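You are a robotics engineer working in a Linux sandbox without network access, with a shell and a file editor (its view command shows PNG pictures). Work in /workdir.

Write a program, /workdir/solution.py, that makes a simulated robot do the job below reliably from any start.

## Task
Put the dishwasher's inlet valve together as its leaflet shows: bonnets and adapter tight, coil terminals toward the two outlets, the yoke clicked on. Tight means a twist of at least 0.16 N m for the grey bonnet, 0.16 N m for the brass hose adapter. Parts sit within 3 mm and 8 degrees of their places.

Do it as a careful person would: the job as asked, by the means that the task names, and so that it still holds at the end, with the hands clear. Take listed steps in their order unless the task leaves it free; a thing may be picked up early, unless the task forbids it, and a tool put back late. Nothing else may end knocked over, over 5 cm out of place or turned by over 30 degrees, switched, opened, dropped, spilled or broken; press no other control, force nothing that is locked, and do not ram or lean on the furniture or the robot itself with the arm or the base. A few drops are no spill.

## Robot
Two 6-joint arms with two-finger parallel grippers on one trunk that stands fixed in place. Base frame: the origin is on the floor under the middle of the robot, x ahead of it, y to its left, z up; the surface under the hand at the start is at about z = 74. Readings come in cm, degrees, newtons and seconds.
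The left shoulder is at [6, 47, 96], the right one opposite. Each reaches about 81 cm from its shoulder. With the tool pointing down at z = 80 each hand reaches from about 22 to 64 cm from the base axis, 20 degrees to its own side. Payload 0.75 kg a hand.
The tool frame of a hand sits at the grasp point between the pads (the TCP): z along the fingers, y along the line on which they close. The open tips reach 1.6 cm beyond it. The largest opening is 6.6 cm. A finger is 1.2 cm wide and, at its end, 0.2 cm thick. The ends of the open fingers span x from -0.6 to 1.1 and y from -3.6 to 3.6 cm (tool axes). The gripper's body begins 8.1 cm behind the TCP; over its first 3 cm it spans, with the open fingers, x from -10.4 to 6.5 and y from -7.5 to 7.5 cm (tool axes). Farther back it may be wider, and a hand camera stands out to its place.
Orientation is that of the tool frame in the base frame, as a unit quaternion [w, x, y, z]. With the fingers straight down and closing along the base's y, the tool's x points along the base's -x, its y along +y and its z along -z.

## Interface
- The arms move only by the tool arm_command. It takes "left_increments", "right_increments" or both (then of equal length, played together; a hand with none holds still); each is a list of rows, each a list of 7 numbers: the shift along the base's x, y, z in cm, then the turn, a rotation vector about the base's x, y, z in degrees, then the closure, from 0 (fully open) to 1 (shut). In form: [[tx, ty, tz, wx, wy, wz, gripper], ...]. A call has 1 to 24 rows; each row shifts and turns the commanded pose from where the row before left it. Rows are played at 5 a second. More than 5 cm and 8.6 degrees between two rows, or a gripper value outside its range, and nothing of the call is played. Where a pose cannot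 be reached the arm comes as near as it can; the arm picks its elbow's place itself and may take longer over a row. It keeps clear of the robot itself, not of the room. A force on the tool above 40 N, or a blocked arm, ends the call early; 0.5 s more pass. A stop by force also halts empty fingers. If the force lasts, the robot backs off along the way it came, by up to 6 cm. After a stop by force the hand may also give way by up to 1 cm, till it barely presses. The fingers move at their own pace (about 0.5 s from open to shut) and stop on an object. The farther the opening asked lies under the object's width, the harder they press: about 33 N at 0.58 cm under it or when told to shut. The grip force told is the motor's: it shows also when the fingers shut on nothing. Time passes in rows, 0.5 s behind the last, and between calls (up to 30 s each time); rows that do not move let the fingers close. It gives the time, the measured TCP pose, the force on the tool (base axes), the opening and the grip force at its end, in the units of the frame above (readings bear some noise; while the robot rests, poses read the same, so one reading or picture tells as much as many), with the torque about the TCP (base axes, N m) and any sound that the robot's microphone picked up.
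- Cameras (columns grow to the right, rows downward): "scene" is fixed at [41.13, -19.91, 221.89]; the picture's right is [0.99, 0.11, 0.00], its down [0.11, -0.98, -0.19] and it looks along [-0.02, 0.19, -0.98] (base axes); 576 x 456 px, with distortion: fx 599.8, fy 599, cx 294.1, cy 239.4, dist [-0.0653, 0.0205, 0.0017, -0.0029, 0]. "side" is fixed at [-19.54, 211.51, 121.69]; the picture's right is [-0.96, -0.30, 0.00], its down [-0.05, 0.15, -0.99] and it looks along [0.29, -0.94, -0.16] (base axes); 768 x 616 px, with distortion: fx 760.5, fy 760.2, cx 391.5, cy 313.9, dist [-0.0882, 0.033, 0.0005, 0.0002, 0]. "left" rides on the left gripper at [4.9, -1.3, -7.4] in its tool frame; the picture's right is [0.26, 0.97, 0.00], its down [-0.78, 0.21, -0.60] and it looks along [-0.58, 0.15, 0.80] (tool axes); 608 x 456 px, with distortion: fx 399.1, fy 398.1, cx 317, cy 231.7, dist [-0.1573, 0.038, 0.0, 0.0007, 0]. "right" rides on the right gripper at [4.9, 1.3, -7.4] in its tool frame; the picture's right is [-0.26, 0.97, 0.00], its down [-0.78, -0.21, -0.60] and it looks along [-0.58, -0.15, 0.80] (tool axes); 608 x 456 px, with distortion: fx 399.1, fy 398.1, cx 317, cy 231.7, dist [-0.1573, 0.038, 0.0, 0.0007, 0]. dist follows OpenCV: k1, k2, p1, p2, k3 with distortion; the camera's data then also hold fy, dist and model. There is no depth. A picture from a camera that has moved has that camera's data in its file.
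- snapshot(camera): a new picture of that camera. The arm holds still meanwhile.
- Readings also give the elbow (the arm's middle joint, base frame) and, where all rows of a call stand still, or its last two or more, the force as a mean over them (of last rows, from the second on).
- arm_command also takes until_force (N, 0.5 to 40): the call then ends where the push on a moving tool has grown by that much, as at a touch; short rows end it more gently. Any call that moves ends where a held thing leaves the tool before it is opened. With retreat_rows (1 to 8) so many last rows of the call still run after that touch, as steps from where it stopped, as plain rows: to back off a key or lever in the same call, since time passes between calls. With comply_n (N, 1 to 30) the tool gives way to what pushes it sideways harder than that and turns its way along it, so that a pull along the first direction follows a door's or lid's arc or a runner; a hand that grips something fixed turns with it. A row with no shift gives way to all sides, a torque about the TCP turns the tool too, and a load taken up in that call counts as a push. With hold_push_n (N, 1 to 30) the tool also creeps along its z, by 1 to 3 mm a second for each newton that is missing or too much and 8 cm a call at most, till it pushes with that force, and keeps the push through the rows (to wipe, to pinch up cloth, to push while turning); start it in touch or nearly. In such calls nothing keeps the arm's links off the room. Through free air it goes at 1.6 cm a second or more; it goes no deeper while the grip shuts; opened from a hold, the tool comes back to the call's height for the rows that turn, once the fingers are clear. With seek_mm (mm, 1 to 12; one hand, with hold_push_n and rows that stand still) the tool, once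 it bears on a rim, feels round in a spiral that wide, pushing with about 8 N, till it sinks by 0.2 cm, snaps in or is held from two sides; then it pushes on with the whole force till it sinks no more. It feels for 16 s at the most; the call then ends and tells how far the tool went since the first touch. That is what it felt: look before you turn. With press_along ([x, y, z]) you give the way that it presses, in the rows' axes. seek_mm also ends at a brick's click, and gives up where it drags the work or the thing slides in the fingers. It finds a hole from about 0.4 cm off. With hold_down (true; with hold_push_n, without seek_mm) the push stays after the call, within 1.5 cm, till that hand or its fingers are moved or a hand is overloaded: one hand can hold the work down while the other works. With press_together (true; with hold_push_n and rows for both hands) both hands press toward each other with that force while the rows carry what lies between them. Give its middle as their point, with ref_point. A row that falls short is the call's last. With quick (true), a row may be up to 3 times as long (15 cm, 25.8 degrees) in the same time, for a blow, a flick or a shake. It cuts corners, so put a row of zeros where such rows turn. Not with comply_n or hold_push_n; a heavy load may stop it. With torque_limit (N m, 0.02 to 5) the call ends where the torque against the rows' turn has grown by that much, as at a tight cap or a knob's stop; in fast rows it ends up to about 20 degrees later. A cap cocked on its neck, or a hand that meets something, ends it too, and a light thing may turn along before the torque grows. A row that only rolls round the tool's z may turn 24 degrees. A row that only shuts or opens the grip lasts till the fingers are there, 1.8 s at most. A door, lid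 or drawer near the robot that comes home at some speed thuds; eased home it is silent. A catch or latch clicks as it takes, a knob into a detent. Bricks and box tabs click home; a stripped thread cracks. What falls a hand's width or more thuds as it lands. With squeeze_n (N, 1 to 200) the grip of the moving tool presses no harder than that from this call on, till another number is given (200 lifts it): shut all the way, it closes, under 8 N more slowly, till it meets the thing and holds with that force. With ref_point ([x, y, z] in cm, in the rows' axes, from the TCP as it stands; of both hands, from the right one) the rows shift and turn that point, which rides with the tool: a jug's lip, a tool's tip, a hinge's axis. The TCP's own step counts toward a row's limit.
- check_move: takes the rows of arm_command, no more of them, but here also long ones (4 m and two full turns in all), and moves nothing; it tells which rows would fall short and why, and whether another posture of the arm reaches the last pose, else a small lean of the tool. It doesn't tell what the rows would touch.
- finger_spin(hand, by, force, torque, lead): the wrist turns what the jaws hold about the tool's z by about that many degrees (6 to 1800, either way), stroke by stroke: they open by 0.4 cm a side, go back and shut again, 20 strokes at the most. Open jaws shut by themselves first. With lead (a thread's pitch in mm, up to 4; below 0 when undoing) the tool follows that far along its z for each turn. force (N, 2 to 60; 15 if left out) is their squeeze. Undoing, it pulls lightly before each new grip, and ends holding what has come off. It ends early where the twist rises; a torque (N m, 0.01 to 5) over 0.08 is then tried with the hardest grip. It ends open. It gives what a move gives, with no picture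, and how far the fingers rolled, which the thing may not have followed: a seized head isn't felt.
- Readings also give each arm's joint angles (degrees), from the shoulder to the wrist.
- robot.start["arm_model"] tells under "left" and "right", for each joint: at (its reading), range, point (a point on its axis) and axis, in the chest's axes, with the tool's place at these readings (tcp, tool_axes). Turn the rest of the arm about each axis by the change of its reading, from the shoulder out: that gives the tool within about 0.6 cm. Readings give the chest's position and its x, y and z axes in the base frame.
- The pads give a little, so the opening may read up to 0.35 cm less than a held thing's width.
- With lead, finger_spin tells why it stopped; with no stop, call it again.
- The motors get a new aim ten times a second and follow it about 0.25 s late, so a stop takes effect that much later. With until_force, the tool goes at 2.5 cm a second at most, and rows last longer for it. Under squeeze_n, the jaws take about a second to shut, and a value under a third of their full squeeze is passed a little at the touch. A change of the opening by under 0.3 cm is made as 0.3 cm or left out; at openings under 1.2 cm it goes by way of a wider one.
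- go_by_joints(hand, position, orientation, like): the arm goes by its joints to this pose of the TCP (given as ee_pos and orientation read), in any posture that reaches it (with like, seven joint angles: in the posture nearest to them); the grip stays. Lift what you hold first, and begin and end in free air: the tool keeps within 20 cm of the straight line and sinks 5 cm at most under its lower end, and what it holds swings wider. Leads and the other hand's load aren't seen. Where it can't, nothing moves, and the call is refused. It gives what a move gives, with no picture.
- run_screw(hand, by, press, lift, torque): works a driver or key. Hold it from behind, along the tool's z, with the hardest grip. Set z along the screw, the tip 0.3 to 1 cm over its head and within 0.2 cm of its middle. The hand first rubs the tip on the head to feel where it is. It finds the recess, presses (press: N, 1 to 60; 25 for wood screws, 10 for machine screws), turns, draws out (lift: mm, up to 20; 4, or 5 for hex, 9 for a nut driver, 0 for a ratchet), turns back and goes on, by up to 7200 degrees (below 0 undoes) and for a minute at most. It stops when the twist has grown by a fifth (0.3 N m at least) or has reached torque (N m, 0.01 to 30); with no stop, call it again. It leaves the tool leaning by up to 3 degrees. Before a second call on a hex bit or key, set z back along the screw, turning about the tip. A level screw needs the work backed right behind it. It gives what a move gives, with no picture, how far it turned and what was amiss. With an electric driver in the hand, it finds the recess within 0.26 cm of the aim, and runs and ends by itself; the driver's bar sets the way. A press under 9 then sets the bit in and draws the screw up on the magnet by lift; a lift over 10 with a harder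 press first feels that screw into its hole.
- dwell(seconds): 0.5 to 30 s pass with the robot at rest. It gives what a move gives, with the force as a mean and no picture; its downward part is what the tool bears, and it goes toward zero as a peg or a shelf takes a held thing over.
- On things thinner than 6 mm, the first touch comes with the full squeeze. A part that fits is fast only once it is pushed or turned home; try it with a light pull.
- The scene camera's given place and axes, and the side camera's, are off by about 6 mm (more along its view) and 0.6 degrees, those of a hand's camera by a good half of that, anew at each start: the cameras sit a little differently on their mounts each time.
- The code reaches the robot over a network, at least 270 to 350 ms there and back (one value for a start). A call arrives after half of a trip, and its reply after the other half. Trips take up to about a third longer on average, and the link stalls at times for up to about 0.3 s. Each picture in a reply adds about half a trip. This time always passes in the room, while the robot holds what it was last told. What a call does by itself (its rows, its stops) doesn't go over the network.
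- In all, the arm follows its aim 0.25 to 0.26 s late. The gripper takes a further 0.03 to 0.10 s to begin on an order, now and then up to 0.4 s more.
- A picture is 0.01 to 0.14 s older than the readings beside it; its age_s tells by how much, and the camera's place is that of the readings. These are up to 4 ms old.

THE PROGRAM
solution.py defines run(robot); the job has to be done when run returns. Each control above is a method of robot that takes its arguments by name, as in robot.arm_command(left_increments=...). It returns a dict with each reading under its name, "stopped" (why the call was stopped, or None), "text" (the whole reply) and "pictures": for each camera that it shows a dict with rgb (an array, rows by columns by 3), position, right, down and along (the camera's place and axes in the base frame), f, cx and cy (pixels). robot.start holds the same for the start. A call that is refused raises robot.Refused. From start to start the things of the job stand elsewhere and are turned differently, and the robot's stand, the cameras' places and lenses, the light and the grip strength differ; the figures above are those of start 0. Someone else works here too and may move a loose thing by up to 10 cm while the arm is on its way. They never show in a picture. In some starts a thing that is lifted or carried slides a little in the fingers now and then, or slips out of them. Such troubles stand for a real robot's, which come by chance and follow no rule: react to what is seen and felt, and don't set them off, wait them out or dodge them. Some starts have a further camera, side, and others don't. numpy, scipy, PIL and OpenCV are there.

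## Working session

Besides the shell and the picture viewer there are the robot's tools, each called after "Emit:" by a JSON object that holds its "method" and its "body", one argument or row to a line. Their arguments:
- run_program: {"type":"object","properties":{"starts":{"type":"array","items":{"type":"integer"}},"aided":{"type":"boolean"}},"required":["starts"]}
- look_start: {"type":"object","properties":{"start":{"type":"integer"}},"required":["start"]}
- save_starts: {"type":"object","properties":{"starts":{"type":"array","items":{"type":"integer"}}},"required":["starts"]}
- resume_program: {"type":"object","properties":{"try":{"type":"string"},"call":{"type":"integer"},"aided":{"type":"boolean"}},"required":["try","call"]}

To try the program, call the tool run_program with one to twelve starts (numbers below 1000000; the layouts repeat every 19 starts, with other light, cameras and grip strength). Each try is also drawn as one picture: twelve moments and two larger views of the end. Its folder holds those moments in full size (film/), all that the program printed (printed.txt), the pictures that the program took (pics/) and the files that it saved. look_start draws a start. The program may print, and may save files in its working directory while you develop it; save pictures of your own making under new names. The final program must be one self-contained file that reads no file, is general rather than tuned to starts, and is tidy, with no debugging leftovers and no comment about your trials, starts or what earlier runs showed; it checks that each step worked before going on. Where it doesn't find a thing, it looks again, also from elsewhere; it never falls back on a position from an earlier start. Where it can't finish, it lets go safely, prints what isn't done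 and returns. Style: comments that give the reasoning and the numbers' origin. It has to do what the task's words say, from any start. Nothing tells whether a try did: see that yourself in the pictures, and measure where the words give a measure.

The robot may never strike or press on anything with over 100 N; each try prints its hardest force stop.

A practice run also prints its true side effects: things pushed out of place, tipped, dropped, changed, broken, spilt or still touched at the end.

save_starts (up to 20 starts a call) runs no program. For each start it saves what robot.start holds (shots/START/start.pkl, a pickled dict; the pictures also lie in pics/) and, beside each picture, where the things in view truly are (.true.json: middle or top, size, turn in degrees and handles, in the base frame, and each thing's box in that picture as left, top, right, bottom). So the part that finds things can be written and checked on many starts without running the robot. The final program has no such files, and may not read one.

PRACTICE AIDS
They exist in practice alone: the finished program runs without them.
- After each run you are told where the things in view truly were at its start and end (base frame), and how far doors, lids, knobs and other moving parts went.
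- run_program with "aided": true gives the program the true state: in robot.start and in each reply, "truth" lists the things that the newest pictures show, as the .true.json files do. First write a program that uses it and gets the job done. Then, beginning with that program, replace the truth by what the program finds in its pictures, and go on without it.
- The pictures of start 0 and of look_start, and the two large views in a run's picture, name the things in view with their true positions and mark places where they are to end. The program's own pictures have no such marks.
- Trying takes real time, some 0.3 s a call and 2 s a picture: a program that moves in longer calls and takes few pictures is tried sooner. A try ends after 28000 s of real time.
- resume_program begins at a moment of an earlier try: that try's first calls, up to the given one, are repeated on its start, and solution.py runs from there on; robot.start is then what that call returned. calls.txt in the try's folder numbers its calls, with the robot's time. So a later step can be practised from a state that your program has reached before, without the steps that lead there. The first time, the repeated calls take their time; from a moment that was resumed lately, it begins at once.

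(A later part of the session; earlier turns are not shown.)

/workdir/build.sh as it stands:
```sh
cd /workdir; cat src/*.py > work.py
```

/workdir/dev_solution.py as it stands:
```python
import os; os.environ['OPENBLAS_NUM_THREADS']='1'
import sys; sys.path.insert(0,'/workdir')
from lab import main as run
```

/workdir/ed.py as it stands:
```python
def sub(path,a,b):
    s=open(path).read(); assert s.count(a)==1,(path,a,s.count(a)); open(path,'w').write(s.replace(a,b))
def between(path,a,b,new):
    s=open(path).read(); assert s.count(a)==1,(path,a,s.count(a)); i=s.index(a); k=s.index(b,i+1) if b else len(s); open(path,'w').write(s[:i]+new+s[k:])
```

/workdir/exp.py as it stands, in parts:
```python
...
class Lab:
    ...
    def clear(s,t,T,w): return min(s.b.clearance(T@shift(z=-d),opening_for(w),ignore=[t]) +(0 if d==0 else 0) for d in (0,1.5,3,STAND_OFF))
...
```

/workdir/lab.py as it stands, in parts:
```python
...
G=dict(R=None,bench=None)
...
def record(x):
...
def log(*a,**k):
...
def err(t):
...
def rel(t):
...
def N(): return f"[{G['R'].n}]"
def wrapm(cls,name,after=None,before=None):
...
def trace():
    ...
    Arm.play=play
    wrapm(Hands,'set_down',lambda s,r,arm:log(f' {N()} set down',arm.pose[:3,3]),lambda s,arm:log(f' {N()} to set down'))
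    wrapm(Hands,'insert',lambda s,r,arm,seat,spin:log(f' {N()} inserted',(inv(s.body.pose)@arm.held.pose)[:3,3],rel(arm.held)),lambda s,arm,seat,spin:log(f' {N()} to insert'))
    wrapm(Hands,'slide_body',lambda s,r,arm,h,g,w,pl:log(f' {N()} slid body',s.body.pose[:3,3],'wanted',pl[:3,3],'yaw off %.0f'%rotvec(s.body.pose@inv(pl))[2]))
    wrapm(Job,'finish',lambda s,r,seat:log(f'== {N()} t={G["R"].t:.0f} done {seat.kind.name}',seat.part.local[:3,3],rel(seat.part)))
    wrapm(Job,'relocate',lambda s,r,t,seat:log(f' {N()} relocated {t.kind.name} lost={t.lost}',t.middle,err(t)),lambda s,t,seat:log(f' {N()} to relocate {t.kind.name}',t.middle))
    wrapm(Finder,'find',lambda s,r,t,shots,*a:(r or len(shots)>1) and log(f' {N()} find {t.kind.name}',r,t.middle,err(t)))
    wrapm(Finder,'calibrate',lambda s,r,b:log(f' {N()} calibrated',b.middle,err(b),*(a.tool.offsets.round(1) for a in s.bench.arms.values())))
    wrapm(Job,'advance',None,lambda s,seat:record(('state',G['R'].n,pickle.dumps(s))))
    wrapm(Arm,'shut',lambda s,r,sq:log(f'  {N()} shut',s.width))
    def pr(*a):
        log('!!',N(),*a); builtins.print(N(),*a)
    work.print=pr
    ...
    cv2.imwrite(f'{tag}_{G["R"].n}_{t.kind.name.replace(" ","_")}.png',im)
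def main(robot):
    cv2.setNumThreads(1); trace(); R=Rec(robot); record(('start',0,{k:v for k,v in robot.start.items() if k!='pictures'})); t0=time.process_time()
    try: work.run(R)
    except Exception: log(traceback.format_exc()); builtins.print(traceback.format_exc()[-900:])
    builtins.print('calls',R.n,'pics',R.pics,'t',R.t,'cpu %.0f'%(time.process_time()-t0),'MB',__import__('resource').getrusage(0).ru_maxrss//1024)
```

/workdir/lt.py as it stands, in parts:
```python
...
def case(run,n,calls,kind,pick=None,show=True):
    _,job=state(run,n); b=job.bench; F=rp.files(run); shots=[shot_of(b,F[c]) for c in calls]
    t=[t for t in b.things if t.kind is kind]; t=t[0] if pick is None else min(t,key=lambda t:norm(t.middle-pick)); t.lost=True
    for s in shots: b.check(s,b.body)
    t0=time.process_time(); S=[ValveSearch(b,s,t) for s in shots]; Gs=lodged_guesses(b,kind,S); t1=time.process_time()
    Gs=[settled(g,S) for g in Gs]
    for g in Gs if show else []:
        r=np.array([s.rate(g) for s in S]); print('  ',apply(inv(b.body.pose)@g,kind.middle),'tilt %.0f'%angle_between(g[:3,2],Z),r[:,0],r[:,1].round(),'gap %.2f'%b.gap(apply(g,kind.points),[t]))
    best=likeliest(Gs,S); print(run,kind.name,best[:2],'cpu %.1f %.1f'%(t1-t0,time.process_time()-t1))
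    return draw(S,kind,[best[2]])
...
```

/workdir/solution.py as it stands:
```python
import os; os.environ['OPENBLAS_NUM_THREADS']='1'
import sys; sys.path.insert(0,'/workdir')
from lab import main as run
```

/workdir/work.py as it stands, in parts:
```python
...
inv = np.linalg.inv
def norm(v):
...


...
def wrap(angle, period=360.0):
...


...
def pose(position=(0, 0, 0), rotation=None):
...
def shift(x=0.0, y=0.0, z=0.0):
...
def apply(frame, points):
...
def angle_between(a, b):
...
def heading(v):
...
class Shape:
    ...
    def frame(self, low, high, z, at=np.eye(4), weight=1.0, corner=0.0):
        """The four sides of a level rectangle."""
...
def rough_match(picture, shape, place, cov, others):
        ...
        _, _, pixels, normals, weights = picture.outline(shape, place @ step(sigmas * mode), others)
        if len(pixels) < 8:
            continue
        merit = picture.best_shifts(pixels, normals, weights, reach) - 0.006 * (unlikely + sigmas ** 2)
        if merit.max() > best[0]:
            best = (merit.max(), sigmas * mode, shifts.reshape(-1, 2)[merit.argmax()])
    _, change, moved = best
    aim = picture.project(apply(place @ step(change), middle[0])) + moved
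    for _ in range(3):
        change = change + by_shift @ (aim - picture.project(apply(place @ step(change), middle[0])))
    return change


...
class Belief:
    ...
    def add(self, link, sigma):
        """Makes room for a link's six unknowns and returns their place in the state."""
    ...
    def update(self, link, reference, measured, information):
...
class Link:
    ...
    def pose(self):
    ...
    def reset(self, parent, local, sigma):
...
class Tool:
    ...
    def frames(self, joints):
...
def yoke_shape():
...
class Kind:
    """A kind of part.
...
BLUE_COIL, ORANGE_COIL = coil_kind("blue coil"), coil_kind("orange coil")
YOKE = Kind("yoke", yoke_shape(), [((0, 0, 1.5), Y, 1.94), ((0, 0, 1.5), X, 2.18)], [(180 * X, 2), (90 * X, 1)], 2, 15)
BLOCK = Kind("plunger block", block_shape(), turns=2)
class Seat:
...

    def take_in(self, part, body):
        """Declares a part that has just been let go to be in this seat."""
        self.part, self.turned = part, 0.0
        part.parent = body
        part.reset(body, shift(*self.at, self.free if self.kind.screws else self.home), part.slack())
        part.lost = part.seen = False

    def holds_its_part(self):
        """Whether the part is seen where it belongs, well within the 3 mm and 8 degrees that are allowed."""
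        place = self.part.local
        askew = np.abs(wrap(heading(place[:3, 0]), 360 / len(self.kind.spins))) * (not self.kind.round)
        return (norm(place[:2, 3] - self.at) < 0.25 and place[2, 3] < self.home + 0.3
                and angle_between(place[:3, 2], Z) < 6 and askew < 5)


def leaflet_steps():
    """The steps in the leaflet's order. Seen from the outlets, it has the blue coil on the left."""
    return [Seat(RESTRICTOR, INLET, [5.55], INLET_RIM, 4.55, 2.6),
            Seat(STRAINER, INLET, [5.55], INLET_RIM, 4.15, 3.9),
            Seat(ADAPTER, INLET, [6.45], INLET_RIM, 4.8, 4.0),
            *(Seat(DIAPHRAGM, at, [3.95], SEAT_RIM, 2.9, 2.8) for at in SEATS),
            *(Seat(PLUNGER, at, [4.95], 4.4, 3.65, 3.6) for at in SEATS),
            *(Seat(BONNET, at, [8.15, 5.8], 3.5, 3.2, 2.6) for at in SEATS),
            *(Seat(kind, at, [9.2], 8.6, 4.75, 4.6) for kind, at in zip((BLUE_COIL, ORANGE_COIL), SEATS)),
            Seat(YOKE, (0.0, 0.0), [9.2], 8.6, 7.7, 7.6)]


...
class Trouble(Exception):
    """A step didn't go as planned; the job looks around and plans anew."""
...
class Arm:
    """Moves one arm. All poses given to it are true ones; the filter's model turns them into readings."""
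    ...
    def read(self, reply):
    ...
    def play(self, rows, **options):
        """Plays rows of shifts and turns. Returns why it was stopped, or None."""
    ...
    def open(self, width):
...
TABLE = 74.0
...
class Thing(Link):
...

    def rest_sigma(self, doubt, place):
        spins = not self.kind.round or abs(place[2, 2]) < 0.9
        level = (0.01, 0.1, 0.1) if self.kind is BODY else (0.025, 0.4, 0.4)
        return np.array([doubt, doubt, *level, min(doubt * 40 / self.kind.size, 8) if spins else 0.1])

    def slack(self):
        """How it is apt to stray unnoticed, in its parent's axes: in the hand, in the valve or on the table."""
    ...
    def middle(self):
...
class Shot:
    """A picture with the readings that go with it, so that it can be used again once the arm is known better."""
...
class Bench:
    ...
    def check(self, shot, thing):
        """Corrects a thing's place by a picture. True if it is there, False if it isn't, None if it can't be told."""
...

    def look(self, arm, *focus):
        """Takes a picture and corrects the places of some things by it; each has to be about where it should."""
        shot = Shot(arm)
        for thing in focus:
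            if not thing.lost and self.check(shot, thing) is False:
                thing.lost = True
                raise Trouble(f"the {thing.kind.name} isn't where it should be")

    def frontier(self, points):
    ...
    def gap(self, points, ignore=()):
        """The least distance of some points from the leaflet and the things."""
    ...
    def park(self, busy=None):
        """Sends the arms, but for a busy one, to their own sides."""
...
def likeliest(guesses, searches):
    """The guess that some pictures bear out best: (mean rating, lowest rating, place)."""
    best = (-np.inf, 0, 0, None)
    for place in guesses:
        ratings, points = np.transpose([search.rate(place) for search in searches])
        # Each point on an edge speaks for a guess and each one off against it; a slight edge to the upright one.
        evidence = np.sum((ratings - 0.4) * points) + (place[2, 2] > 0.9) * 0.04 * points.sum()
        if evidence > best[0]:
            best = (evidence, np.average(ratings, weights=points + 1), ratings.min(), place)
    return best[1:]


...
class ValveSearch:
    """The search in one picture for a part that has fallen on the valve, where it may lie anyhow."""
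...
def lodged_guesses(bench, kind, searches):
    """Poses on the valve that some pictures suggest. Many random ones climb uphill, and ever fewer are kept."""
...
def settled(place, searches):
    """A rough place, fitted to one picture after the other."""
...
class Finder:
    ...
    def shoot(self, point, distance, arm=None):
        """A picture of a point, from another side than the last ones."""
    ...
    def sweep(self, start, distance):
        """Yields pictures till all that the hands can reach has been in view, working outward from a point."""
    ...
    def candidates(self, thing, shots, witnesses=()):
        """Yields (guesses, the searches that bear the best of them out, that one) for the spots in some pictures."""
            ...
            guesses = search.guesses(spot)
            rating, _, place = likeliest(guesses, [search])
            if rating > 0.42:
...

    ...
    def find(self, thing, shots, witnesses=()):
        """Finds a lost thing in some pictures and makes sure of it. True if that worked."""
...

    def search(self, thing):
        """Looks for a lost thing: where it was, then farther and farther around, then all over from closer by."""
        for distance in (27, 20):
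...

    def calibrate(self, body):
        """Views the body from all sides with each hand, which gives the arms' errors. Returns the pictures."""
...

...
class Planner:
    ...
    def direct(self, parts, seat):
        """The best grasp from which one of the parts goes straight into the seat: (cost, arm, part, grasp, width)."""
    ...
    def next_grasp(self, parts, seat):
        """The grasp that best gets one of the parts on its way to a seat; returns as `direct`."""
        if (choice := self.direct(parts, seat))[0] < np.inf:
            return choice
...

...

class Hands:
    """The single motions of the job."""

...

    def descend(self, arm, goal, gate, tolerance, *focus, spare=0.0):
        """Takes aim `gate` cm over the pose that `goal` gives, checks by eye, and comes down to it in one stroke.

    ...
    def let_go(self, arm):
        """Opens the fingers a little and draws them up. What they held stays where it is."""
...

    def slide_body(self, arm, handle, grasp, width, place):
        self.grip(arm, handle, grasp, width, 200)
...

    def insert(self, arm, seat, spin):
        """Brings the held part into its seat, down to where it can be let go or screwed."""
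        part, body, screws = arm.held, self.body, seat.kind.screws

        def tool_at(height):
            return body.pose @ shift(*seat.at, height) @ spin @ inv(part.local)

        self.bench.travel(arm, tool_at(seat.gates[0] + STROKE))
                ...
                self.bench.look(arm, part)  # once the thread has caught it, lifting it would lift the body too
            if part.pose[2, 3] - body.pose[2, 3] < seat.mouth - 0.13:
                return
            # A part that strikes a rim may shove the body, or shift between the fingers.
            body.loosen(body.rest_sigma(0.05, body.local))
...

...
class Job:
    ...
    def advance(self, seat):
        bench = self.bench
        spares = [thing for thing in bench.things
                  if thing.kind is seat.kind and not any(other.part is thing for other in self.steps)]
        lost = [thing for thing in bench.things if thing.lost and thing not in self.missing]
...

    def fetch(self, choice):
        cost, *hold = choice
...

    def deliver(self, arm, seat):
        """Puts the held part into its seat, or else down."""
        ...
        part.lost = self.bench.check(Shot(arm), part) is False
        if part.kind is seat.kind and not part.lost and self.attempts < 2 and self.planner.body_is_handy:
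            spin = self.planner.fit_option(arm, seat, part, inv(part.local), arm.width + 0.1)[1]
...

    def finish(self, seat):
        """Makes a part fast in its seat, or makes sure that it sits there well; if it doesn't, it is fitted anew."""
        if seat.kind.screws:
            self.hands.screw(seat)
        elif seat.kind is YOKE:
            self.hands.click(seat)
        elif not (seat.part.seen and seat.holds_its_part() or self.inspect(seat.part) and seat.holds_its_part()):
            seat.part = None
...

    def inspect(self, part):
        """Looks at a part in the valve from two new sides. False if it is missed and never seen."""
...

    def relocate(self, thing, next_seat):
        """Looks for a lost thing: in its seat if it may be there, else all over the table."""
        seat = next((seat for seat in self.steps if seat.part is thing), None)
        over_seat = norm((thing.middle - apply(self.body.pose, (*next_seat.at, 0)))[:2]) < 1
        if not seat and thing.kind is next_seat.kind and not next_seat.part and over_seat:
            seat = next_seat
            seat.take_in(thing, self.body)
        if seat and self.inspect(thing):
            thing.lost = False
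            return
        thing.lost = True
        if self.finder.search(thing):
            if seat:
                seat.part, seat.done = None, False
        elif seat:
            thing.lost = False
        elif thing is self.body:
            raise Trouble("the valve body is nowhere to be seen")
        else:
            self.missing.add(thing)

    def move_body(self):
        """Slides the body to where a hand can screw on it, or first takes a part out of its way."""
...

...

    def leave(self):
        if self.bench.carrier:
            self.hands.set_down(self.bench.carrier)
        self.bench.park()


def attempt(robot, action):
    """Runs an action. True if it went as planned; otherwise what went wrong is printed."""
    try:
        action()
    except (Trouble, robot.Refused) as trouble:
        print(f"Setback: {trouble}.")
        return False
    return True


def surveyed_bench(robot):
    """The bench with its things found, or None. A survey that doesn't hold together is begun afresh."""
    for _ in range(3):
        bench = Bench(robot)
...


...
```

```bash
cd /workdir; python3 - <<'E'
from ed import *
between('src/h_find.py','''    def search(self, thing):
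''','''    def calibrate(''','''    def search_table(self, thing, distance):
        """Looks for a lost thing where it was, then farther and farther around. True if it is found."""
        shots = []
        for shot in self.sweep(thing.middle, distance):
            if self.find(thing, [shot], shots[-3:]):
                return True
            shots = [*shots[-3:], shot]
        return False

    def search_valve(self, part, seat):
        """Looks from three sides for a lost part on the valve, be it in a seat or astray. True if it is found."""
        bench, body, kind = self.bench, self.bench.body, part.kind
        if part is body or not kind.grips:
            return False
        shots = [self.shoot(apply(body.pose, (0, 1.5, 4)), 23) for _ in range(3)]
        for shot in shots:
            bench.look(shot, body)
        searches = [ValveSearch(bench, shot, part) for shot in shots]
        guesses = lodged_guesses(bench, kind, searches)
        if kind is seat.kind:
            guesses += [body.pose @ shift(*seat.at, height) for height in (seat.free, seat.home)]
        guesses = [settled(place, searches) for place in guesses]
        rating, place = likeliest([place for place in guesses if bench.gap(apply(place, kind.points)) > -0.25], searches)
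        if rating < kind.least_support + 0.12:
            return False
        part.lodge(body, inv(body.pose) @ place)
        return True

    def search(self, thing, seat):
        """Looks for a lost thing: first where it is likeliest, then everywhere, then all over from closer by."""
        by_valve = norm((thing.middle - self.bench.body.middle)[:2]) < 10
        return (by_valve and self.search_valve(thing, seat) or self.search_table(thing, 27)
                or self.search_valve(thing, seat) or self.search_table(thing, 20))

''')
sub('src/h_find.py','''    """The guess that some pictures bear out best: (mean rating, lowest rating, place)."""
    best = (-np.inf, 0, 0, None)''','''    """The guess that some pictures bear out best: (mean rating, place)."""
    best = (-np.inf, 0, None)''')
sub('src/h_find.py','np.average(ratings, weights=points + 1), ratings.min(), place)','np.average(ratings, weights=points + 1), place)')
s=open('src/h_find.py').read().replace('rating, _, place = likeliest','rating, place = likeliest'); open('src/h_find.py','w').write(s)
sub('src/g_bench.py','''    def rest_sigma(self''','''    def lodge(self, body, place):
        """Declares the thing to be in or on the valve, at a place in the body's frame."""
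        self.parent, self.lost, self.seen = body, False, False
        self.reset(body, place, self.slack())

    def rest_sigma(self''')
sub('src/g_bench.py','''    def look(self, arm, *focus):
        """Takes a picture and corrects the places of some things by it; each has to be about where it should."""
        shot = Shot(arm)
        for thing in focus:
            if not thing.lost and self.check(shot, thing) is False:
                thing.lost = True
                raise Trouble(f"the {thing.kind.name} isn't where it should be")
''','''    def expect(self, shot, *focus):
        """Corrects the places of some things by a picture; each has to be about where it should."""
        for thing in focus:
            if not thing.lost and self.check(shot, thing) is False:
                thing.lost = True
                raise Trouble(f"the {thing.kind.name} isn't where it should be")

    def look(self, arm, *focus):
        self.expect(Shot(arm), *focus)
''')
sub('src/h_find.py','bench.look(shot, body)','bench.expect(shot, body)')
between('src/e_parts.py','''    def take_in(self''','''

def leaflet_steps''','''    def take_in(self, part, body):
        """Declares a part that has just been let go to be in this seat."""
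        self.part, self.turned = part, 0.0
        part.lodge(body, shift(*self.at, self.free if self.kind.screws else self.home))

    def holds(self, place):
        """Whether a part at a place in the body is in this seat, well within the 3 mm and 8 degrees allowed.

        What is still to be screwed or pressed home need only be past the mouth.
        """
        top = self.mouth - 0.13 if self.kind.screws or self.kind is YOKE else self.home + 0.3
        askew = np.abs(wrap(heading(place[:3, 0]), 360 / len(self.kind.spins))) * (not self.kind.round)
        return norm(place[:2, 3] - self.at) < 0.25 and place[2, 3] < top and angle_between(place[:3, 2], Z) < 6 and askew < 5
''')
sub('src/k_run.py','''        elif not (seat.part.seen and seat.holds_its_part() or self.inspect(seat.part) and seat.holds_its_part()):''',
'''        elif not (part.seen and seat.holds(part.local) or self.inspect(part) and seat.holds(part.local)):''')
sub('src/k_run.py','''it is fitted anew."""
''','''it is fitted anew."""
        part = seat.part
''')
between('src/k_run.py','''    def relocate(self''','''    def move_body''','''    def relocate(self, thing, next_seat):
        """Looks for a lost thing, first in its seat if it has been fitted."""
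        own = next((seat for seat in self.steps if seat.part is thing), None)
        seat = own or next_seat
        if own and self.inspect(thing):
            thing.lost = False
        elif self.finder.search(thing, seat):
            if own:
                seat.part, seat.done = None, False
            if thing.parent is self.body and thing.kind is seat.kind and not seat.part and seat.holds(thing.local):
                seat.take_in(thing, self.body)
        elif own:
            thing.lost = False  # it is nowhere else, so it was the light that hid it
        elif thing is self.body:
            raise Trouble("the valve body is nowhere to be seen")
        else:
            self.missing.add(thing)

''')
between('src/k_run.py','''        spares = [thing for thing in bench.things
''','''    def fetch(''','''        loose = [thing for thing in bench.things if not any(other.part is thing for other in self.steps)]
        spares = [thing for thing in loose if thing.kind is seat.kind]
        strays = [thing for thing in loose if thing.parent is self.body and not thing.lost]
        lost = [thing for thing in bench.things if thing.lost and thing not in self.missing]
        if self.body.lost:
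            self.relocate(self.body, seat)
        elif bench.carrier:
            self.deliver(bench.carrier, seat)
        elif lost:
            self.relocate(lost[0], seat)
        elif strays:
            self.fetch(self.planner.next_grasp(strays, seat))
        elif not self.planner.body_is_handy:
            self.move_body()
        elif seat.part:
            self.finish(seat)
        elif all(part.lost for part in spares):
            self.missing -= set(spares)
            raise Trouble(f"the {seat.kind.name} is nowhere to be seen")
        else:
            self.fetch(self.planner.next_grasp([part for part in spares if not part.lost], seat))

''')
sub('src/k_run.py','''        if part.kind is seat.kind and not part.lost and self.attempts < 2 and self.planner.body_is_handy:''',
'''        if part.kind is seat.kind and not (seat.part or part.lost) and self.attempts < 2 and self.planner.body_is_handy:''')
sub('src/i_plan.py','''        if (choice := self.direct(parts, seat))[0] < np.inf:''','''        if (choice := self.direct([part for part in parts if part.kind is seat.kind], seat))[0] < np.inf:''')
# dither
sub('src/j_job.py','''        def tool_at(height):
            return body.pose @ shift(*seat.at, height) @ spin @ inv(part.local)
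''','''        def tool_at(height):
            return body.pose @ shift(*(seat.at + likeliest_centre(struck)), height) @ spin @ inv(part.local)
''')
sub('src/j_job.py','''        part, body, screws = arm.held, self.body, seat.kind.screws
''','''        part, body, screws, struck = arm.held, self.body, seat.kind.screws, []
''')
sub('src/j_job.py','''        for _ in range(3):
            self.descend(arm, lambda: tool_at(end), seat.gates[-1] - end''','''        while len(struck) < 4:
            self.descend(arm, lambda: tool_at(end), seat.gates[-1] - end''')
sub('src/j_job.py','''            if part.pose[2, 3] - body.pose[2, 3] < seat.mouth - 0.13:
                return
''','''            place = (inv(body.pose) @ part.pose)[:3, 3]
            if place[2] < seat.mouth - 0.13:
                return
            struck.append(place[:2] - seat.at)
''')
sub('src/j_job.py','''class Hands:
''','''def likeliest_centre(struck):
    """Where a seat is likeliest to be, from where it is seen, once a part has struck its rim at some places.

    The pictures are good to about 0.6 mm, and a part goes in from about as far off.
    """
    spots = np.mgrid[-10:11, -10:11].reshape(2, -1).T * 0.02
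    seen, *ruled_out = (np.exp(-np.sum((spots - place) ** 2, 1) / (2 * 0.06 ** 2)) for place in (0, *struck))
    return spots[np.argmax(seen * np.prod(1 - np.reshape(ruled_out, (-1, len(spots))), 0))]


class Hands:
''')
sub('src/j_job.py','''    def slide_body(self''','''    def put_down_here(self, arm):
        """Lowers the held part till it touches what is under it, and lets it go."""
        height = apply(arm.held.pose, arm.held.kind.points)[:, 2].min() - TABLE
        arm.play([np.r_[0, 0, -0.4, 0, 0, 0]] * (int(height / 0.4) + 1), until_force=10)
        self.let_go(arm)

    def slide_body(self''')
between('src/k_run.py','''    def leave(self):''','''def surveyed_bench''','''    def leave(self):
        """Empties the hands, if need be on the spot, and takes them away."""
        for put_down in (self.hands.set_down, self.hands.set_down, self.hands.put_down_here):
            if arm := self.bench.carrier:
                attempt(arm.robot, lambda: put_down(arm))
        self.bench.park()


def attempt(robot, action):
    """Runs an action. True if it went as planned; otherwise what went wrong is printed."""
    try:
        action()
    except (Trouble, robot.Refused) as trouble:
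        print(f"Setback: {trouble}.")
        return False
    return True


''')
sub('src/e_parts.py','''YOKE = Kind("yoke", yoke_shape(), [((0, 0, 1.5), Y, 1.94), ((0, 0, 1.5), X, 2.18)], [(180 * X, 2), (90 * X, 1)], 2, 15)''',
'''YOKE = Kind("yoke", yoke_shape(), [((0, 0, 1.5), Y, 1.94), ((0, 0, 1.5), X, 2.18), ((0, 0, 0.39), Y, 3.0)],
            [(180 * X, 2), (90 * Y, 1), (90 * X, 1), (114 * X, 1)], 2, 15)''')
E
sh build.sh; sed -i 's/best\[:2\]/best[0]/; s/best\[2\]/best[1]/' lt.py; python3 lt.py | tail -3; cat ps.py; python3 -c "
from work import *
print(likeliest_centre([]),likeliest_centre([np.array([.07,-.02])]),likeliest_centre([np.array([.07,-.02]),np.array([0,0.])]))"
```

```text
   [ 3.   -0.    3.95] tilt 19 [0.82 0.79 0.87] [150. 145. 141.] gap -0.01
   [ 3.   -0.    3.95] tilt 19 [0.83 0.79 0.86] [150. 144. 141.] gap -0.00
043_start23 diaphragm 0.8274746203119058 cpu 4.6 0.3
"""kinematic test of the planner: does a fallen part get into its seat?"""
from bm import *
import sys
def setup(i):
    b,truth=truth_bench(i); lf=next(t for t in truth if t['name']=='valve leaflet')
    pl=pose((*lf['centre'][:2],74),rot((lf['yaw']+90)*Z))@shift(-9.7); b.leaflets=[(leaflet_shape(42),pl)]
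    for a in b.arms.values(): a.tool.offsets=np.r_[0,0,0,np.random.default_rng(i).normal(0,3,3)]; a.tool.joints=a.tool.joints_for(parking(a))
    P=Planner(b)
    if not P.body_is_handy:
        arm,G,w,path,bl=P.body_move(b.body); b.body.put(path[-1],.1)
        for t in bl:
            P.reserved=path; s,c=P.spots(t); t.put(shift(*s[c.argmin()],TABLE),.1)
        P.reserved=path[:0]
    return b,P
def trial(i,k,rest,rng,verbose=False):
    b,P=setup(i); steps=leaflet_steps(); seat=steps[k]; used=[]
    for s in steps[:k]:
        t=next(t for t in b.things if t.kind is s.kind and t not in used); used.append(t); s.take_in(t,b.body); t.local=shift(*s.at,s.home)
    parts=[t for t in b.things if t.kind is seat.kind and t not in used]; part=parts[0]; kind=part.kind
    if rest is not None:
        spots=PLAN[::4,::4,:2].reshape(-1,2); spots=spots[P.on_table(spots)>-1]; spots=spots[P.elbow_room(spots,part)>kind.radius+.3]
        part.put(shift(*spots[rng.integers(len(spots))],TABLE)@turn(rng.uniform(0,360)*Z)@kind.rests[rest][0],.1)
    out=[f'L{i} {kind.name} r{rest} {part.middle[:2].round()} body{b.body.pose[:2,3].round()}']
    goal=part
    for move in range(12):
        c=P.next_grasp([goal],seat)
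        if c[0]==np.inf: return 99,out+['no grasp']
        _,arm,part,g,w=c; kind=part.kind; tool=part.pose@g@step(rng.normal(0,1,6)*(.07,.02,.12,.5,1.5,.5))
        if kind.round: part.local=part.local@turn((heading(g[:3,1])-90)*Z)
        arm.tool.joints=arm.tool.joints_for(shift(z=3)@tool); part.reset(arm.tool,inv(tool)@part.pose,np.ones(6)); arm.held=part
        out.append(f'{arm.name[0]}{angle_between(tool[:3,2],-Z):.0f}')
        if part is not goal: out.append(kind.name)
        elif P.fit_option(arm,seat,part,inv(part.local),w)[1] is not None: return move,out
        cost,stance,rs=P.place_option(arm,part,inv(part.local),w,*P.spots(part))
        if stance is None: return 98,out+['no place']
        out.append(f'>{angle_between((stance@inv(part.local))[:3,2],-Z):.0f} {rs[:2,3].round()} up{rs[2,:3].round().astype(int)};')
        part.put(rs@step(rng.normal(0,1,6)*(.1,.1,0,0,0,0)),.1); arm.held=None; arm.tool.joints=arm.tool.joints_for(parking(arm)); P.setbacks+=.3; P.reserved=P.reserved[:0]
    return 12,out
if __name__=='__main__':
    rng=np.random.default_rng(int(sys.argv[2])); n=int(sys.argv[1])
    for k in map(int,sys.argv[3:]):
        kind=leaflet_steps()[k].kind
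        for rest in range(len(kind.rests)):
            t0=time.time(); R=[trial(int(rng.integers(19)),k,rest,rng) for _ in range(n)]
            print(kind.name,rest,[r[0] for r in R],'%.0fs'%(time.time()-t0))
            for r in [r for r in R if r[0]>kind.rests[rest][1]+2][:1]: print('     ',*r[1][:10],r[1][-1])
[0. 0.] [-0.02  0.02] [-0.06  0.04]
```

```bash
cd /workdir; python3 - <<'E'
from ed import *
between('src/j_job.py','''    The pictures are good to about 0.6 mm''','''

class Hands''','''    The pictures are good to about 0.6 mm, and a part finds its way in from about 0.8 mm off.
    """
    spots = np.mgrid[-10:11, -10:11].reshape(2, -1).T * 0.02
    odds = np.exp(-np.sum(spots ** 2, 1) / (2 * 0.06 ** 2))
    for place in struck:
        odds *= 1 - np.exp(-(np.linalg.norm(spots - place, axis=1) / 0.08) ** 4)
    return spots[odds.argmax()]
''')
E
sh build.sh; python3 -c "
from work import *
print(likeliest_centre([]),likeliest_centre([np.array([.07,-.02])]),likeliest_centre([np.array([.07,-.02]),np.array([-.03,0.])]))
for r,m in YOKE.rests: print(r[2].round(2),m)"; timeout 550 python3 ps.py 8 1 11
```

```text
[0. 0.] [-0.02  0.02] [0.02 0.08]
[0. 0. 1. 0.] 0
[ 0.    0.   -1.    1.91] 2
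[-1.   0.   0.   4.7] 1
[0.   1.   0.   1.48] 1
[ 0.    0.91 -0.41  1.67] 1
yoke 0 [0, 1, 0, 0, 1, 1, 0, 0] 5s
yoke 1 [2, 1, 1, 1, 2, 1, 1, 1] 25s
yoke 2 [0, 0, 0, 0, 0, 0, 0, 2] 6s
yoke 3 [1, 2, 1, 1, 1, 1, 0, 1] 6s
yoke 4 [99, 99, 99, 99, 99, 99, 99, 99] 2s
      L14 yoke r4 [ 31. -15.] body[44. 18.] no grasp no grasp
```

```bash
cd /workdir; python3 - <<'E'
from ed import *
sub('src/e_parts.py','''YOKE = Kind("yoke", yoke_shape(), [((0, 0, 1.5), Y, 1.94), ((0, 0, 1.5), X, 2.18), ((0, 0, 0.39), Y, 3.0)],
''','''YOKE = Kind("yoke", yoke_shape(),
            [((0, 0, 1.5), Y, 1.94), ((0, 0, 1.5), X, 2.18), ((0, 0, 0.39), Y, 3.0), ((3.0, 0.9, 0.39), Z, 0.78)],
''')
E
sh build.sh; timeout 550 python3 ps.py 6 2 11
```

```text
yoke 0 [0, 0, 0, 0, 0, 1] 3s
yoke 1 [1, 2, 1, 1, 1, 1] 21s
yoke 2 [1, 1, 1, 0, 1, 0] 17s
yoke 3 [1, 1, 2, 1, 2, 0] 33s
yoke 4 [2, 1, 1, 1, 2, 2] 14s
```

```bash
cd /workdir; python3 - <<'E'
from ed import *
sub('lab.py','''    wrapm(Job,'advance',''','''    wrapm(Finder,'search_valve',lambda s,r,t,seat:log(f' {N()} VALVE search {t.kind.name}',r,G.get('rating'),apply(t.local,t.kind.middle) if r else '',err(t) if r else '',rel(t)),lambda s,t,seat:record(('valve',G['R'].n,pickle.dumps((s,t,seat)))))
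    f3=work.likeliest
    def lk(g,S):
        r=f3(g,S); G['rating']=round(float(r[0]),2); return r
    work.likeliest=lk
    wrapm(Job,'advance',''')
sub('lab.py','''def main(robot):
''','''def inject(robot,count):
    """lets parts slip over the valve"""
    rng=np.random.default_rng(int(abs(robot.start['left_ee_pos'][0]*1e4+robot.start['right_ee_pos'][1]*100)))
    w=np.array([1,1,2,.7,.7,.7,.7,2,2,2,2,2.5]); chosen=set(rng.choice(12,count,False,w/w.sum()).tolist()); A={}
    steps=leaflet_steps()
    def before(s,arm,seat,spin):
        k=next(i for i,x in enumerate(steps) if x.kind is seat.kind and x.at==seat.at)
        A.clear()
        if k in chosen: chosen.discard(k); A.update(left=1 if rng.random()<.6 else int(rng.integers(2,4)),at=apply(s.body.pose,(*seat.at,0)))
    wrapm(Hands,'insert',lambda *a:A.clear(),before)
    f=Arm.send
    def send(s,commands):
        if A and s.held:
            A['left']-=1
            if A['left']==0:
                d=np.array([norm((apply(s.tool.frames(q)[-1]@s.held.local,s.held.kind.middle)-A['at'])[:2]) for q in commands]); A.clear()
                near=np.flatnonzero(d<7); near=near[:max(1,len(near)-2)]; k=int(rng.choice(near)) if len(near) else len(d)-1
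                f(s,list(commands[:k+1]))
                for c in (max(0,1-(s.width+.5)/6.6),)*2+(1,): s.robot.arm_command(**{s.name+'_increments':[[0]*6+[float(c)]]})
                log('!!',N(),'INJECTED',s.held.kind.name,'d %.1f'%d[k],'height %.1f'%(s.held.middle[2]-74))
                s.play([np.zeros(6)]); return f(s,list(commands[k:]))
        return f(s,commands)
    Arm.send=send
def faulty(robot): inject(robot,4); main(robot)
def main(robot):
''')
E
sed 's/import main as run/import faulty as run/' dev_solution.py > solution.py; cat solution.py; python3 -c "import lab; lab.trace(); print('ok')"
```

```text
import os; os.environ['OPENBLAS_NUM_THREADS']='1'
import sys; sys.path.insert(0,'/workdir')
from lab import faulty as run
ok
```

Emit:
{"method": "run_program", "body": {
  "starts": [32,33,34,35,36,37,38,39,40,41,42,43],
  "aided": true
}}

```text
start 32: the program ran to its end; ended at 2268 s after 768 calls; force stops 0; side effects: none; picture: runs/044_start32/film.png
truly, at the start (base frame, cm): inlet valve body middle [44.9, 6.5, 76.5], turned 179.0 degrees; red diaphragm middle [40.7, -5.9, 74.8], turned 140.0 degrees; steel plunger middle [57.5, -4.8, 76.0], turned -153.0 degrees; blue coil middle [39.0, -16.3, 75.5], turned 47.0 degrees; red diaphragm middle [27.1, 3.5, 74.8], turned 29.0 degrees; steel plunger middle [28.9, 17.5, 76.0], turned 175.0 degrees; orange coil middle [48.5, -5.6, 75.5], turned -117.0 degrees; green flow restrictor middle [49.8, 15.7, 74.6], turned 0.0 degrees; yellow strainer middle [35.1, -1.3, 75.0], turned -77.0 degrees; grey bonnet middle [59.0, 15.6, 75.7], turned 7.0 degrees; grey bonnet middle [29.9, 25.3, 75.7], turned 86.0 degrees; black yoke middle [48.8, -16.5, 75.0], turned 130.0 degrees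; brass hose adapter middle [30.5, -24.9, 75.9], turned -64.0 degrees; plunger block middle [45.6, 22.6, 74.8], turned -67.0 degrees; brown starter box inner wall middle [41.1, -31.8, 74.1], turned to 0.0 degrees (shut 90.0, open 0.0); brown starter box wall top middle [41.1, -34.3, 74.1], turned to -0.0 degrees (shut 90.0, open 0.0)
truly, at the end (base frame, cm): inlet valve body middle [38.6, 9.1, 76.5], turned 163.0 degrees; red diaphragm middle [36.1, 11.3, 77.6], turned 150.0 degrees; steel plunger middle [41.8, 9.5, 80.4], turned 162.0 degrees; blue coil middle [39.0, -16.3, 75.5], turned 47.0 degrees; red diaphragm middle [42.1, 9.6, 77.6], turned 38.0 degrees; steel plunger middle [48.4, 10.4, 74.6], turned 94.0 degrees; orange coil middle [48.5, -5.6, 75.5], turned -117.0 degrees; yellow strainer middle [37.4, 5.1, 78.9], turned -79.0 degrees; grey bonnet middle [59.0, 15.6, 75.7], turned 7.0 degrees; grey bonnet middle [29.7, 25.3, 75.7], turned 110.0 degrees; black yoke middle [48.8, -16.5, 75.0], turned 130.0 degrees; brass hose adapter middle [37.4, 5.2, 79.9], turned -159.0 degrees; brown starter box right back ear middle [29.7, -55.7, 74.1], turned to 0.0 degrees (shut 90.0, open 0.0); brown starter box right side middle [29.7, -46.3, 74.1], turned to 0.0 degrees (shut 90.0, open 0.0); brown starter box middle [41.1, -46.3, 74.1], turned -180.0 degrees; brown starter box back wall middle [41.1, -55.8, 74.1], turned to -0.0 degrees (shut 90.0, open 0.0)
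truly, parts that move: brown starter box inner wall turns from 90 (shut) to 0 (open) degrees: 0 at the start, 0 to 0 on the way, 0 at the end; brown starter box wall top turns from 90 (shut) to 0 (open) degrees: -0 at the start, -0 to -0 on the way, -0 at the end; brown starter box right front ear turns from 90 (shut) to 0 (open) degrees: -0 at the start, -0 to -0 on the way, -0 at the end; brown starter box right side turns from 90 (shut) to 0 (open) degrees: 0 at the start, 0 to 0 on the way, 0 at the end; brown starter box right back ear turns from 90 (shut) to 0 (open) degrees: 0 at the start, 0 to 0 on the way, 0 at the end; brown starter box front wall turns from 90 (shut) to 0 (open) degrees: -0 at the start, -0 to -0 on the way, -0 at the end; brown starter box left front ear turns from 90 (shut) to 0 (open) degrees: -0 at the start, -0 to -0 on the way, -0 at the end; brown starter box back wall turns from 90 (shut) to 0 (open) degrees: -0 at the start, -0 to -0 on the way, -0 at the end
[215] Setback: the adapter slipped out of the fingers.
[287] Setback: the adapter slipped out of the fingers.
[485] Setback: the diaphragm slipped out of the fingers.
[527] Setback: the plunger isn't where it should be.
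[572] Setback: the plunger isn't where it should be.
[582] Setback: the plunger doesn't sit well.
[585] Setback: the plunger isn't where it should be.
[595] Setback: the left hand is too far off to take aim.
[602] Setback: the plunger isn't where it should be.
[620] Setback: the plunger isn't where it should be.
[635] Setback: the plunger isn't where it should be.
[654] Setback: the plunger isn't where it should be.
[676] Setback: the plunger slipped out of the fingers.
[731] Setback: the plunger doesn't sit well.
[766] Setback: the plunger doesn't sit well.
[768] Not done: plunger, plunger, bonnet, bonnet, blue coil, orange coil, yoke
calls 768 pics 212 t 2268.1 cpu 125 MB 300

start 33: the program ran to its end; ended at 1633 s after 553 calls; force stops 0; side effects: none; picture: runs/044_start33/film.png
truly, at the start (base frame, cm): inlet valve body middle [48.3, 15.4, 76.5], turned -169.0 degrees; red diaphragm middle [49.9, 37.0, 74.8], turned 12.0 degrees; steel plunger middle [37.7, -2.6, 76.0], turned 15.0 degrees; blue coil middle [55.6, 1.4, 75.5], turned -81.0 degrees; red diaphragm middle [44.4, 36.2, 74.8], turned -68.0 degrees; steel plunger middle [32.1, 34.3, 76.0], turned 85.0 degrees; orange coil middle [63.8, 11.3, 75.5], turned 29.0 degrees; green flow restrictor middle [55.0, -15.3, 74.6], turned 133.0 degrees; yellow strainer middle [44.4, 31.4, 75.0], turned 68.0 degrees; grey bonnet middle [45.6, -2.2, 75.7], turned -46.0 degrees; grey bonnet middle [68.6, 36.4, 75.7], turned 119.0 degrees; black yoke middle [31.8, -14.3, 75.0], turned 95.0 degrees; brass hose adapter middle [59.2, -5.7, 75.9], turned -63.0 degrees; brown starter box right front ear middle [34.7, -26.7, 74.1], turned to -0.0 degrees (shut 90.0, open 0.0); brown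 starter box inner wall middle [46.1, -21.8, 74.1], turned to 0.0 degrees (shut 90.0, open 0.0); plunger block middle [54.2, 28.8, 74.8], turned -73.0 degrees
truly, at the end (base frame, cm): inlet valve body middle [44.1, 17.2, 76.5], turned -168.0 degrees; red diaphragm middle [46.8, 19.2, 77.6], turned -14.0 degrees; steel plunger middle [37.7, -2.6, 76.0], turned 15.0 degrees; blue coil middle [55.6, 1.4, 75.5], turned -81.0 degrees; red diaphragm middle [40.9, 18.0, 77.6], turned -94.0 degrees; steel plunger middle [57.4, 12.9, 74.6], turned -112.0 degrees; orange coil middle [63.8, 11.3, 75.5], turned 29.0 degrees; green flow restrictor middle [45.0, 13.2, 77.2], turned -29.0 degrees; yellow strainer middle [44.9, 13.2, 78.9], turned 77.0 degrees; grey bonnet middle [45.6, -2.2, 75.7], turned -46.0 degrees; grey bonnet middle [68.6, 36.4, 75.7], turned 119.0 degrees; black yoke middle [31.8, -14.3, 75.0], turned 95.0 degrees; brass hose adapter middle [45.0, 13.2, 79.9], turned 173.0 degrees; brown starter box right back ear middle [34.7, -45.7, 74.1], turned to 0.0 degrees (shut 90.0, open 0.0); brown starter box right lid wing middle [35.7, -54.9, 74.1], turned to 0.0 degrees (shut 90.0, open 0.0); brown starter box right side middle [34.7, -36.3, 74.1], turned to 0.0 degrees (shut 90.0, open 0.0)
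truly, parts that move: brown starter box right front ear turns from 90 (shut) to 0 (open) degrees: -0 at the start, -0 to -0 on the way, -0 at the end; brown starter box inner wall turns from 90 (shut) to 0 (open) degrees: 0 at the start, 0 to 0 on the way, 0 at the end; brown starter box wall top turns from 90 (shut) to 0 (open) degrees: -0 at the start, -0 to -0 on the way, -0 at the end; brown starter box right back ear turns from 90 (shut) to 0 (open) degrees: 0 at the start, 0 to 0 on the way, 0 at the end; brown starter box right lid wing turns from 90 (shut) to 0 (open) degrees: 0 at the start, 0 to 0 on the way, 0 at the end; brown starter box right side turns from 90 (shut) to 0 (open) degrees: 0 at the start, 0 to 0 on the way, 0 at the end; brown starter box left front ear turns from 90 (shut) to 0 (open) degrees: -0 at the start, -0 to -0 on the way, -0 at the end; brown starter box front wall turns from 90 (shut) to 0 (open) degrees: -0 at the start, -0 to -0 on the way, -0 at the end
[279] Setback: the adapter slipped out of the fingers.
[476] Setback: the diaphragm slipped out of the fingers.
[532] Setback: the plunger slipped out of the fingers.
[550] Setback: the fingers didn't get down to the plunger.
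[551] Setback: no hand can take the next part.
[552] Setback: no hand can take the next part.
[552] Setback: no hand can take the next part.
[552] Setback: no hand can take the next part.
[552] Setback: no hand can take the next part.
[552] Setback: no hand can take the next part.
[552] Setback: no hand can take the next part.
[552] Setback: no hand can take the next part.
[552] Setback: no hand can take the next part.
[552] Setback: no hand can take the next part.
[553] Not done: plunger, plunger, bonnet, bonnet, blue coil, orange coil, yoke
calls 553 pics 145 t 1632.7 cpu 67 MB 301

start 34: the program ran to its end; ended at 5989 s after 2126 calls; force stops 0; side effects: none; picture: runs/044_start34/film.png
truly, at the start (base frame, cm): inlet valve body middle [52.3, 3.3, 76.5], turned -119.0 degrees; red diaphragm middle [42.8, 26.5, 74.8], turned 108.0 degrees; steel plunger middle [39.4, 11.9, 76.0], turned 174.0 degrees; blue coil middle [60.8, -8.8, 75.5], turned 80.0 degrees; red diaphragm middle [38.7, 7.4, 74.8], turned -67.0 degrees; steel plunger middle [61.3, 21.8, 76.0], turned 61.0 degrees; orange coil middle [47.3, -11.8, 75.5], turned -147.0 degrees; green flow restrictor middle [40.3, -14.7, 74.6], turned -124.0 degrees; yellow strainer middle [37.9, -19.8, 75.0], turned 106.0 degrees; grey bonnet middle [28.9, 3.5, 75.7], turned 154.0 degrees; grey bonnet middle [55.2, 23.1, 75.7], turned 28.0 degrees; black yoke middle [54.0, 15.9, 75.0], turned -4.0 degrees; brass hose adapter middle [30.6, -17.8, 75.9], turned -43.0 degrees; brown starter box inner wall middle [41.1, -31.8, 74.1], turned to 0.0 degrees (shut 90.0, open 0.0); brown starter box wall top middle [41.1, -34.3, 74.1], turned to -0.0 degrees (shut 90.0, open 0.0); brown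 starter box front wall middle [41.1, -36.9, 74.1], turned to -0.0 degrees (shut 90.0, open 0.0)
truly, at the end (base frame, cm): inlet valve body middle [34.2, -5.6, 76.5], turned -71.0 degrees; red diaphragm middle [31.9, -3.3, 77.6], turned -106.0 degrees; steel plunger middle [31.8, -3.3, 79.6], turned 159.0 degrees; blue coil middle [60.8, -8.8, 75.5], turned 80.0 degrees; red diaphragm middle [28.8, -32.5, 75.1], turned -1.0 degrees; steel plunger middle [41.9, -17.5, 74.6], turned -50.0 degrees; orange coil middle [47.3, -11.8, 75.5], turned -147.0 degrees; green flow restrictor middle [38.0, -4.4, 77.2], turned -108.0 degrees; yellow strainer middle [38.0, -4.3, 78.9], turned 155.0 degrees; grey bonnet middle [31.9, -3.3, 79.6], turned 75.0 degrees; grey bonnet middle [38.9, -18.6, 77.5], turned -108.0 degrees; black yoke middle [54.0, 15.9, 75.0], turned -4.0 degrees; brass hose adapter middle [38.0, -4.3, 79.9], turned 120.0 degrees; brown starter box right side middle [29.7, -46.3, 74.1], turned to -0.0 degrees (shut 90.0, open 0.0); brown starter box right back ear middle [29.7, -55.7, 74.1], turned to 0.0 degrees (shut 90.0, open 0.0); brown starter box middle [41.1, -46.3, 74.1], turned -180.0 degrees
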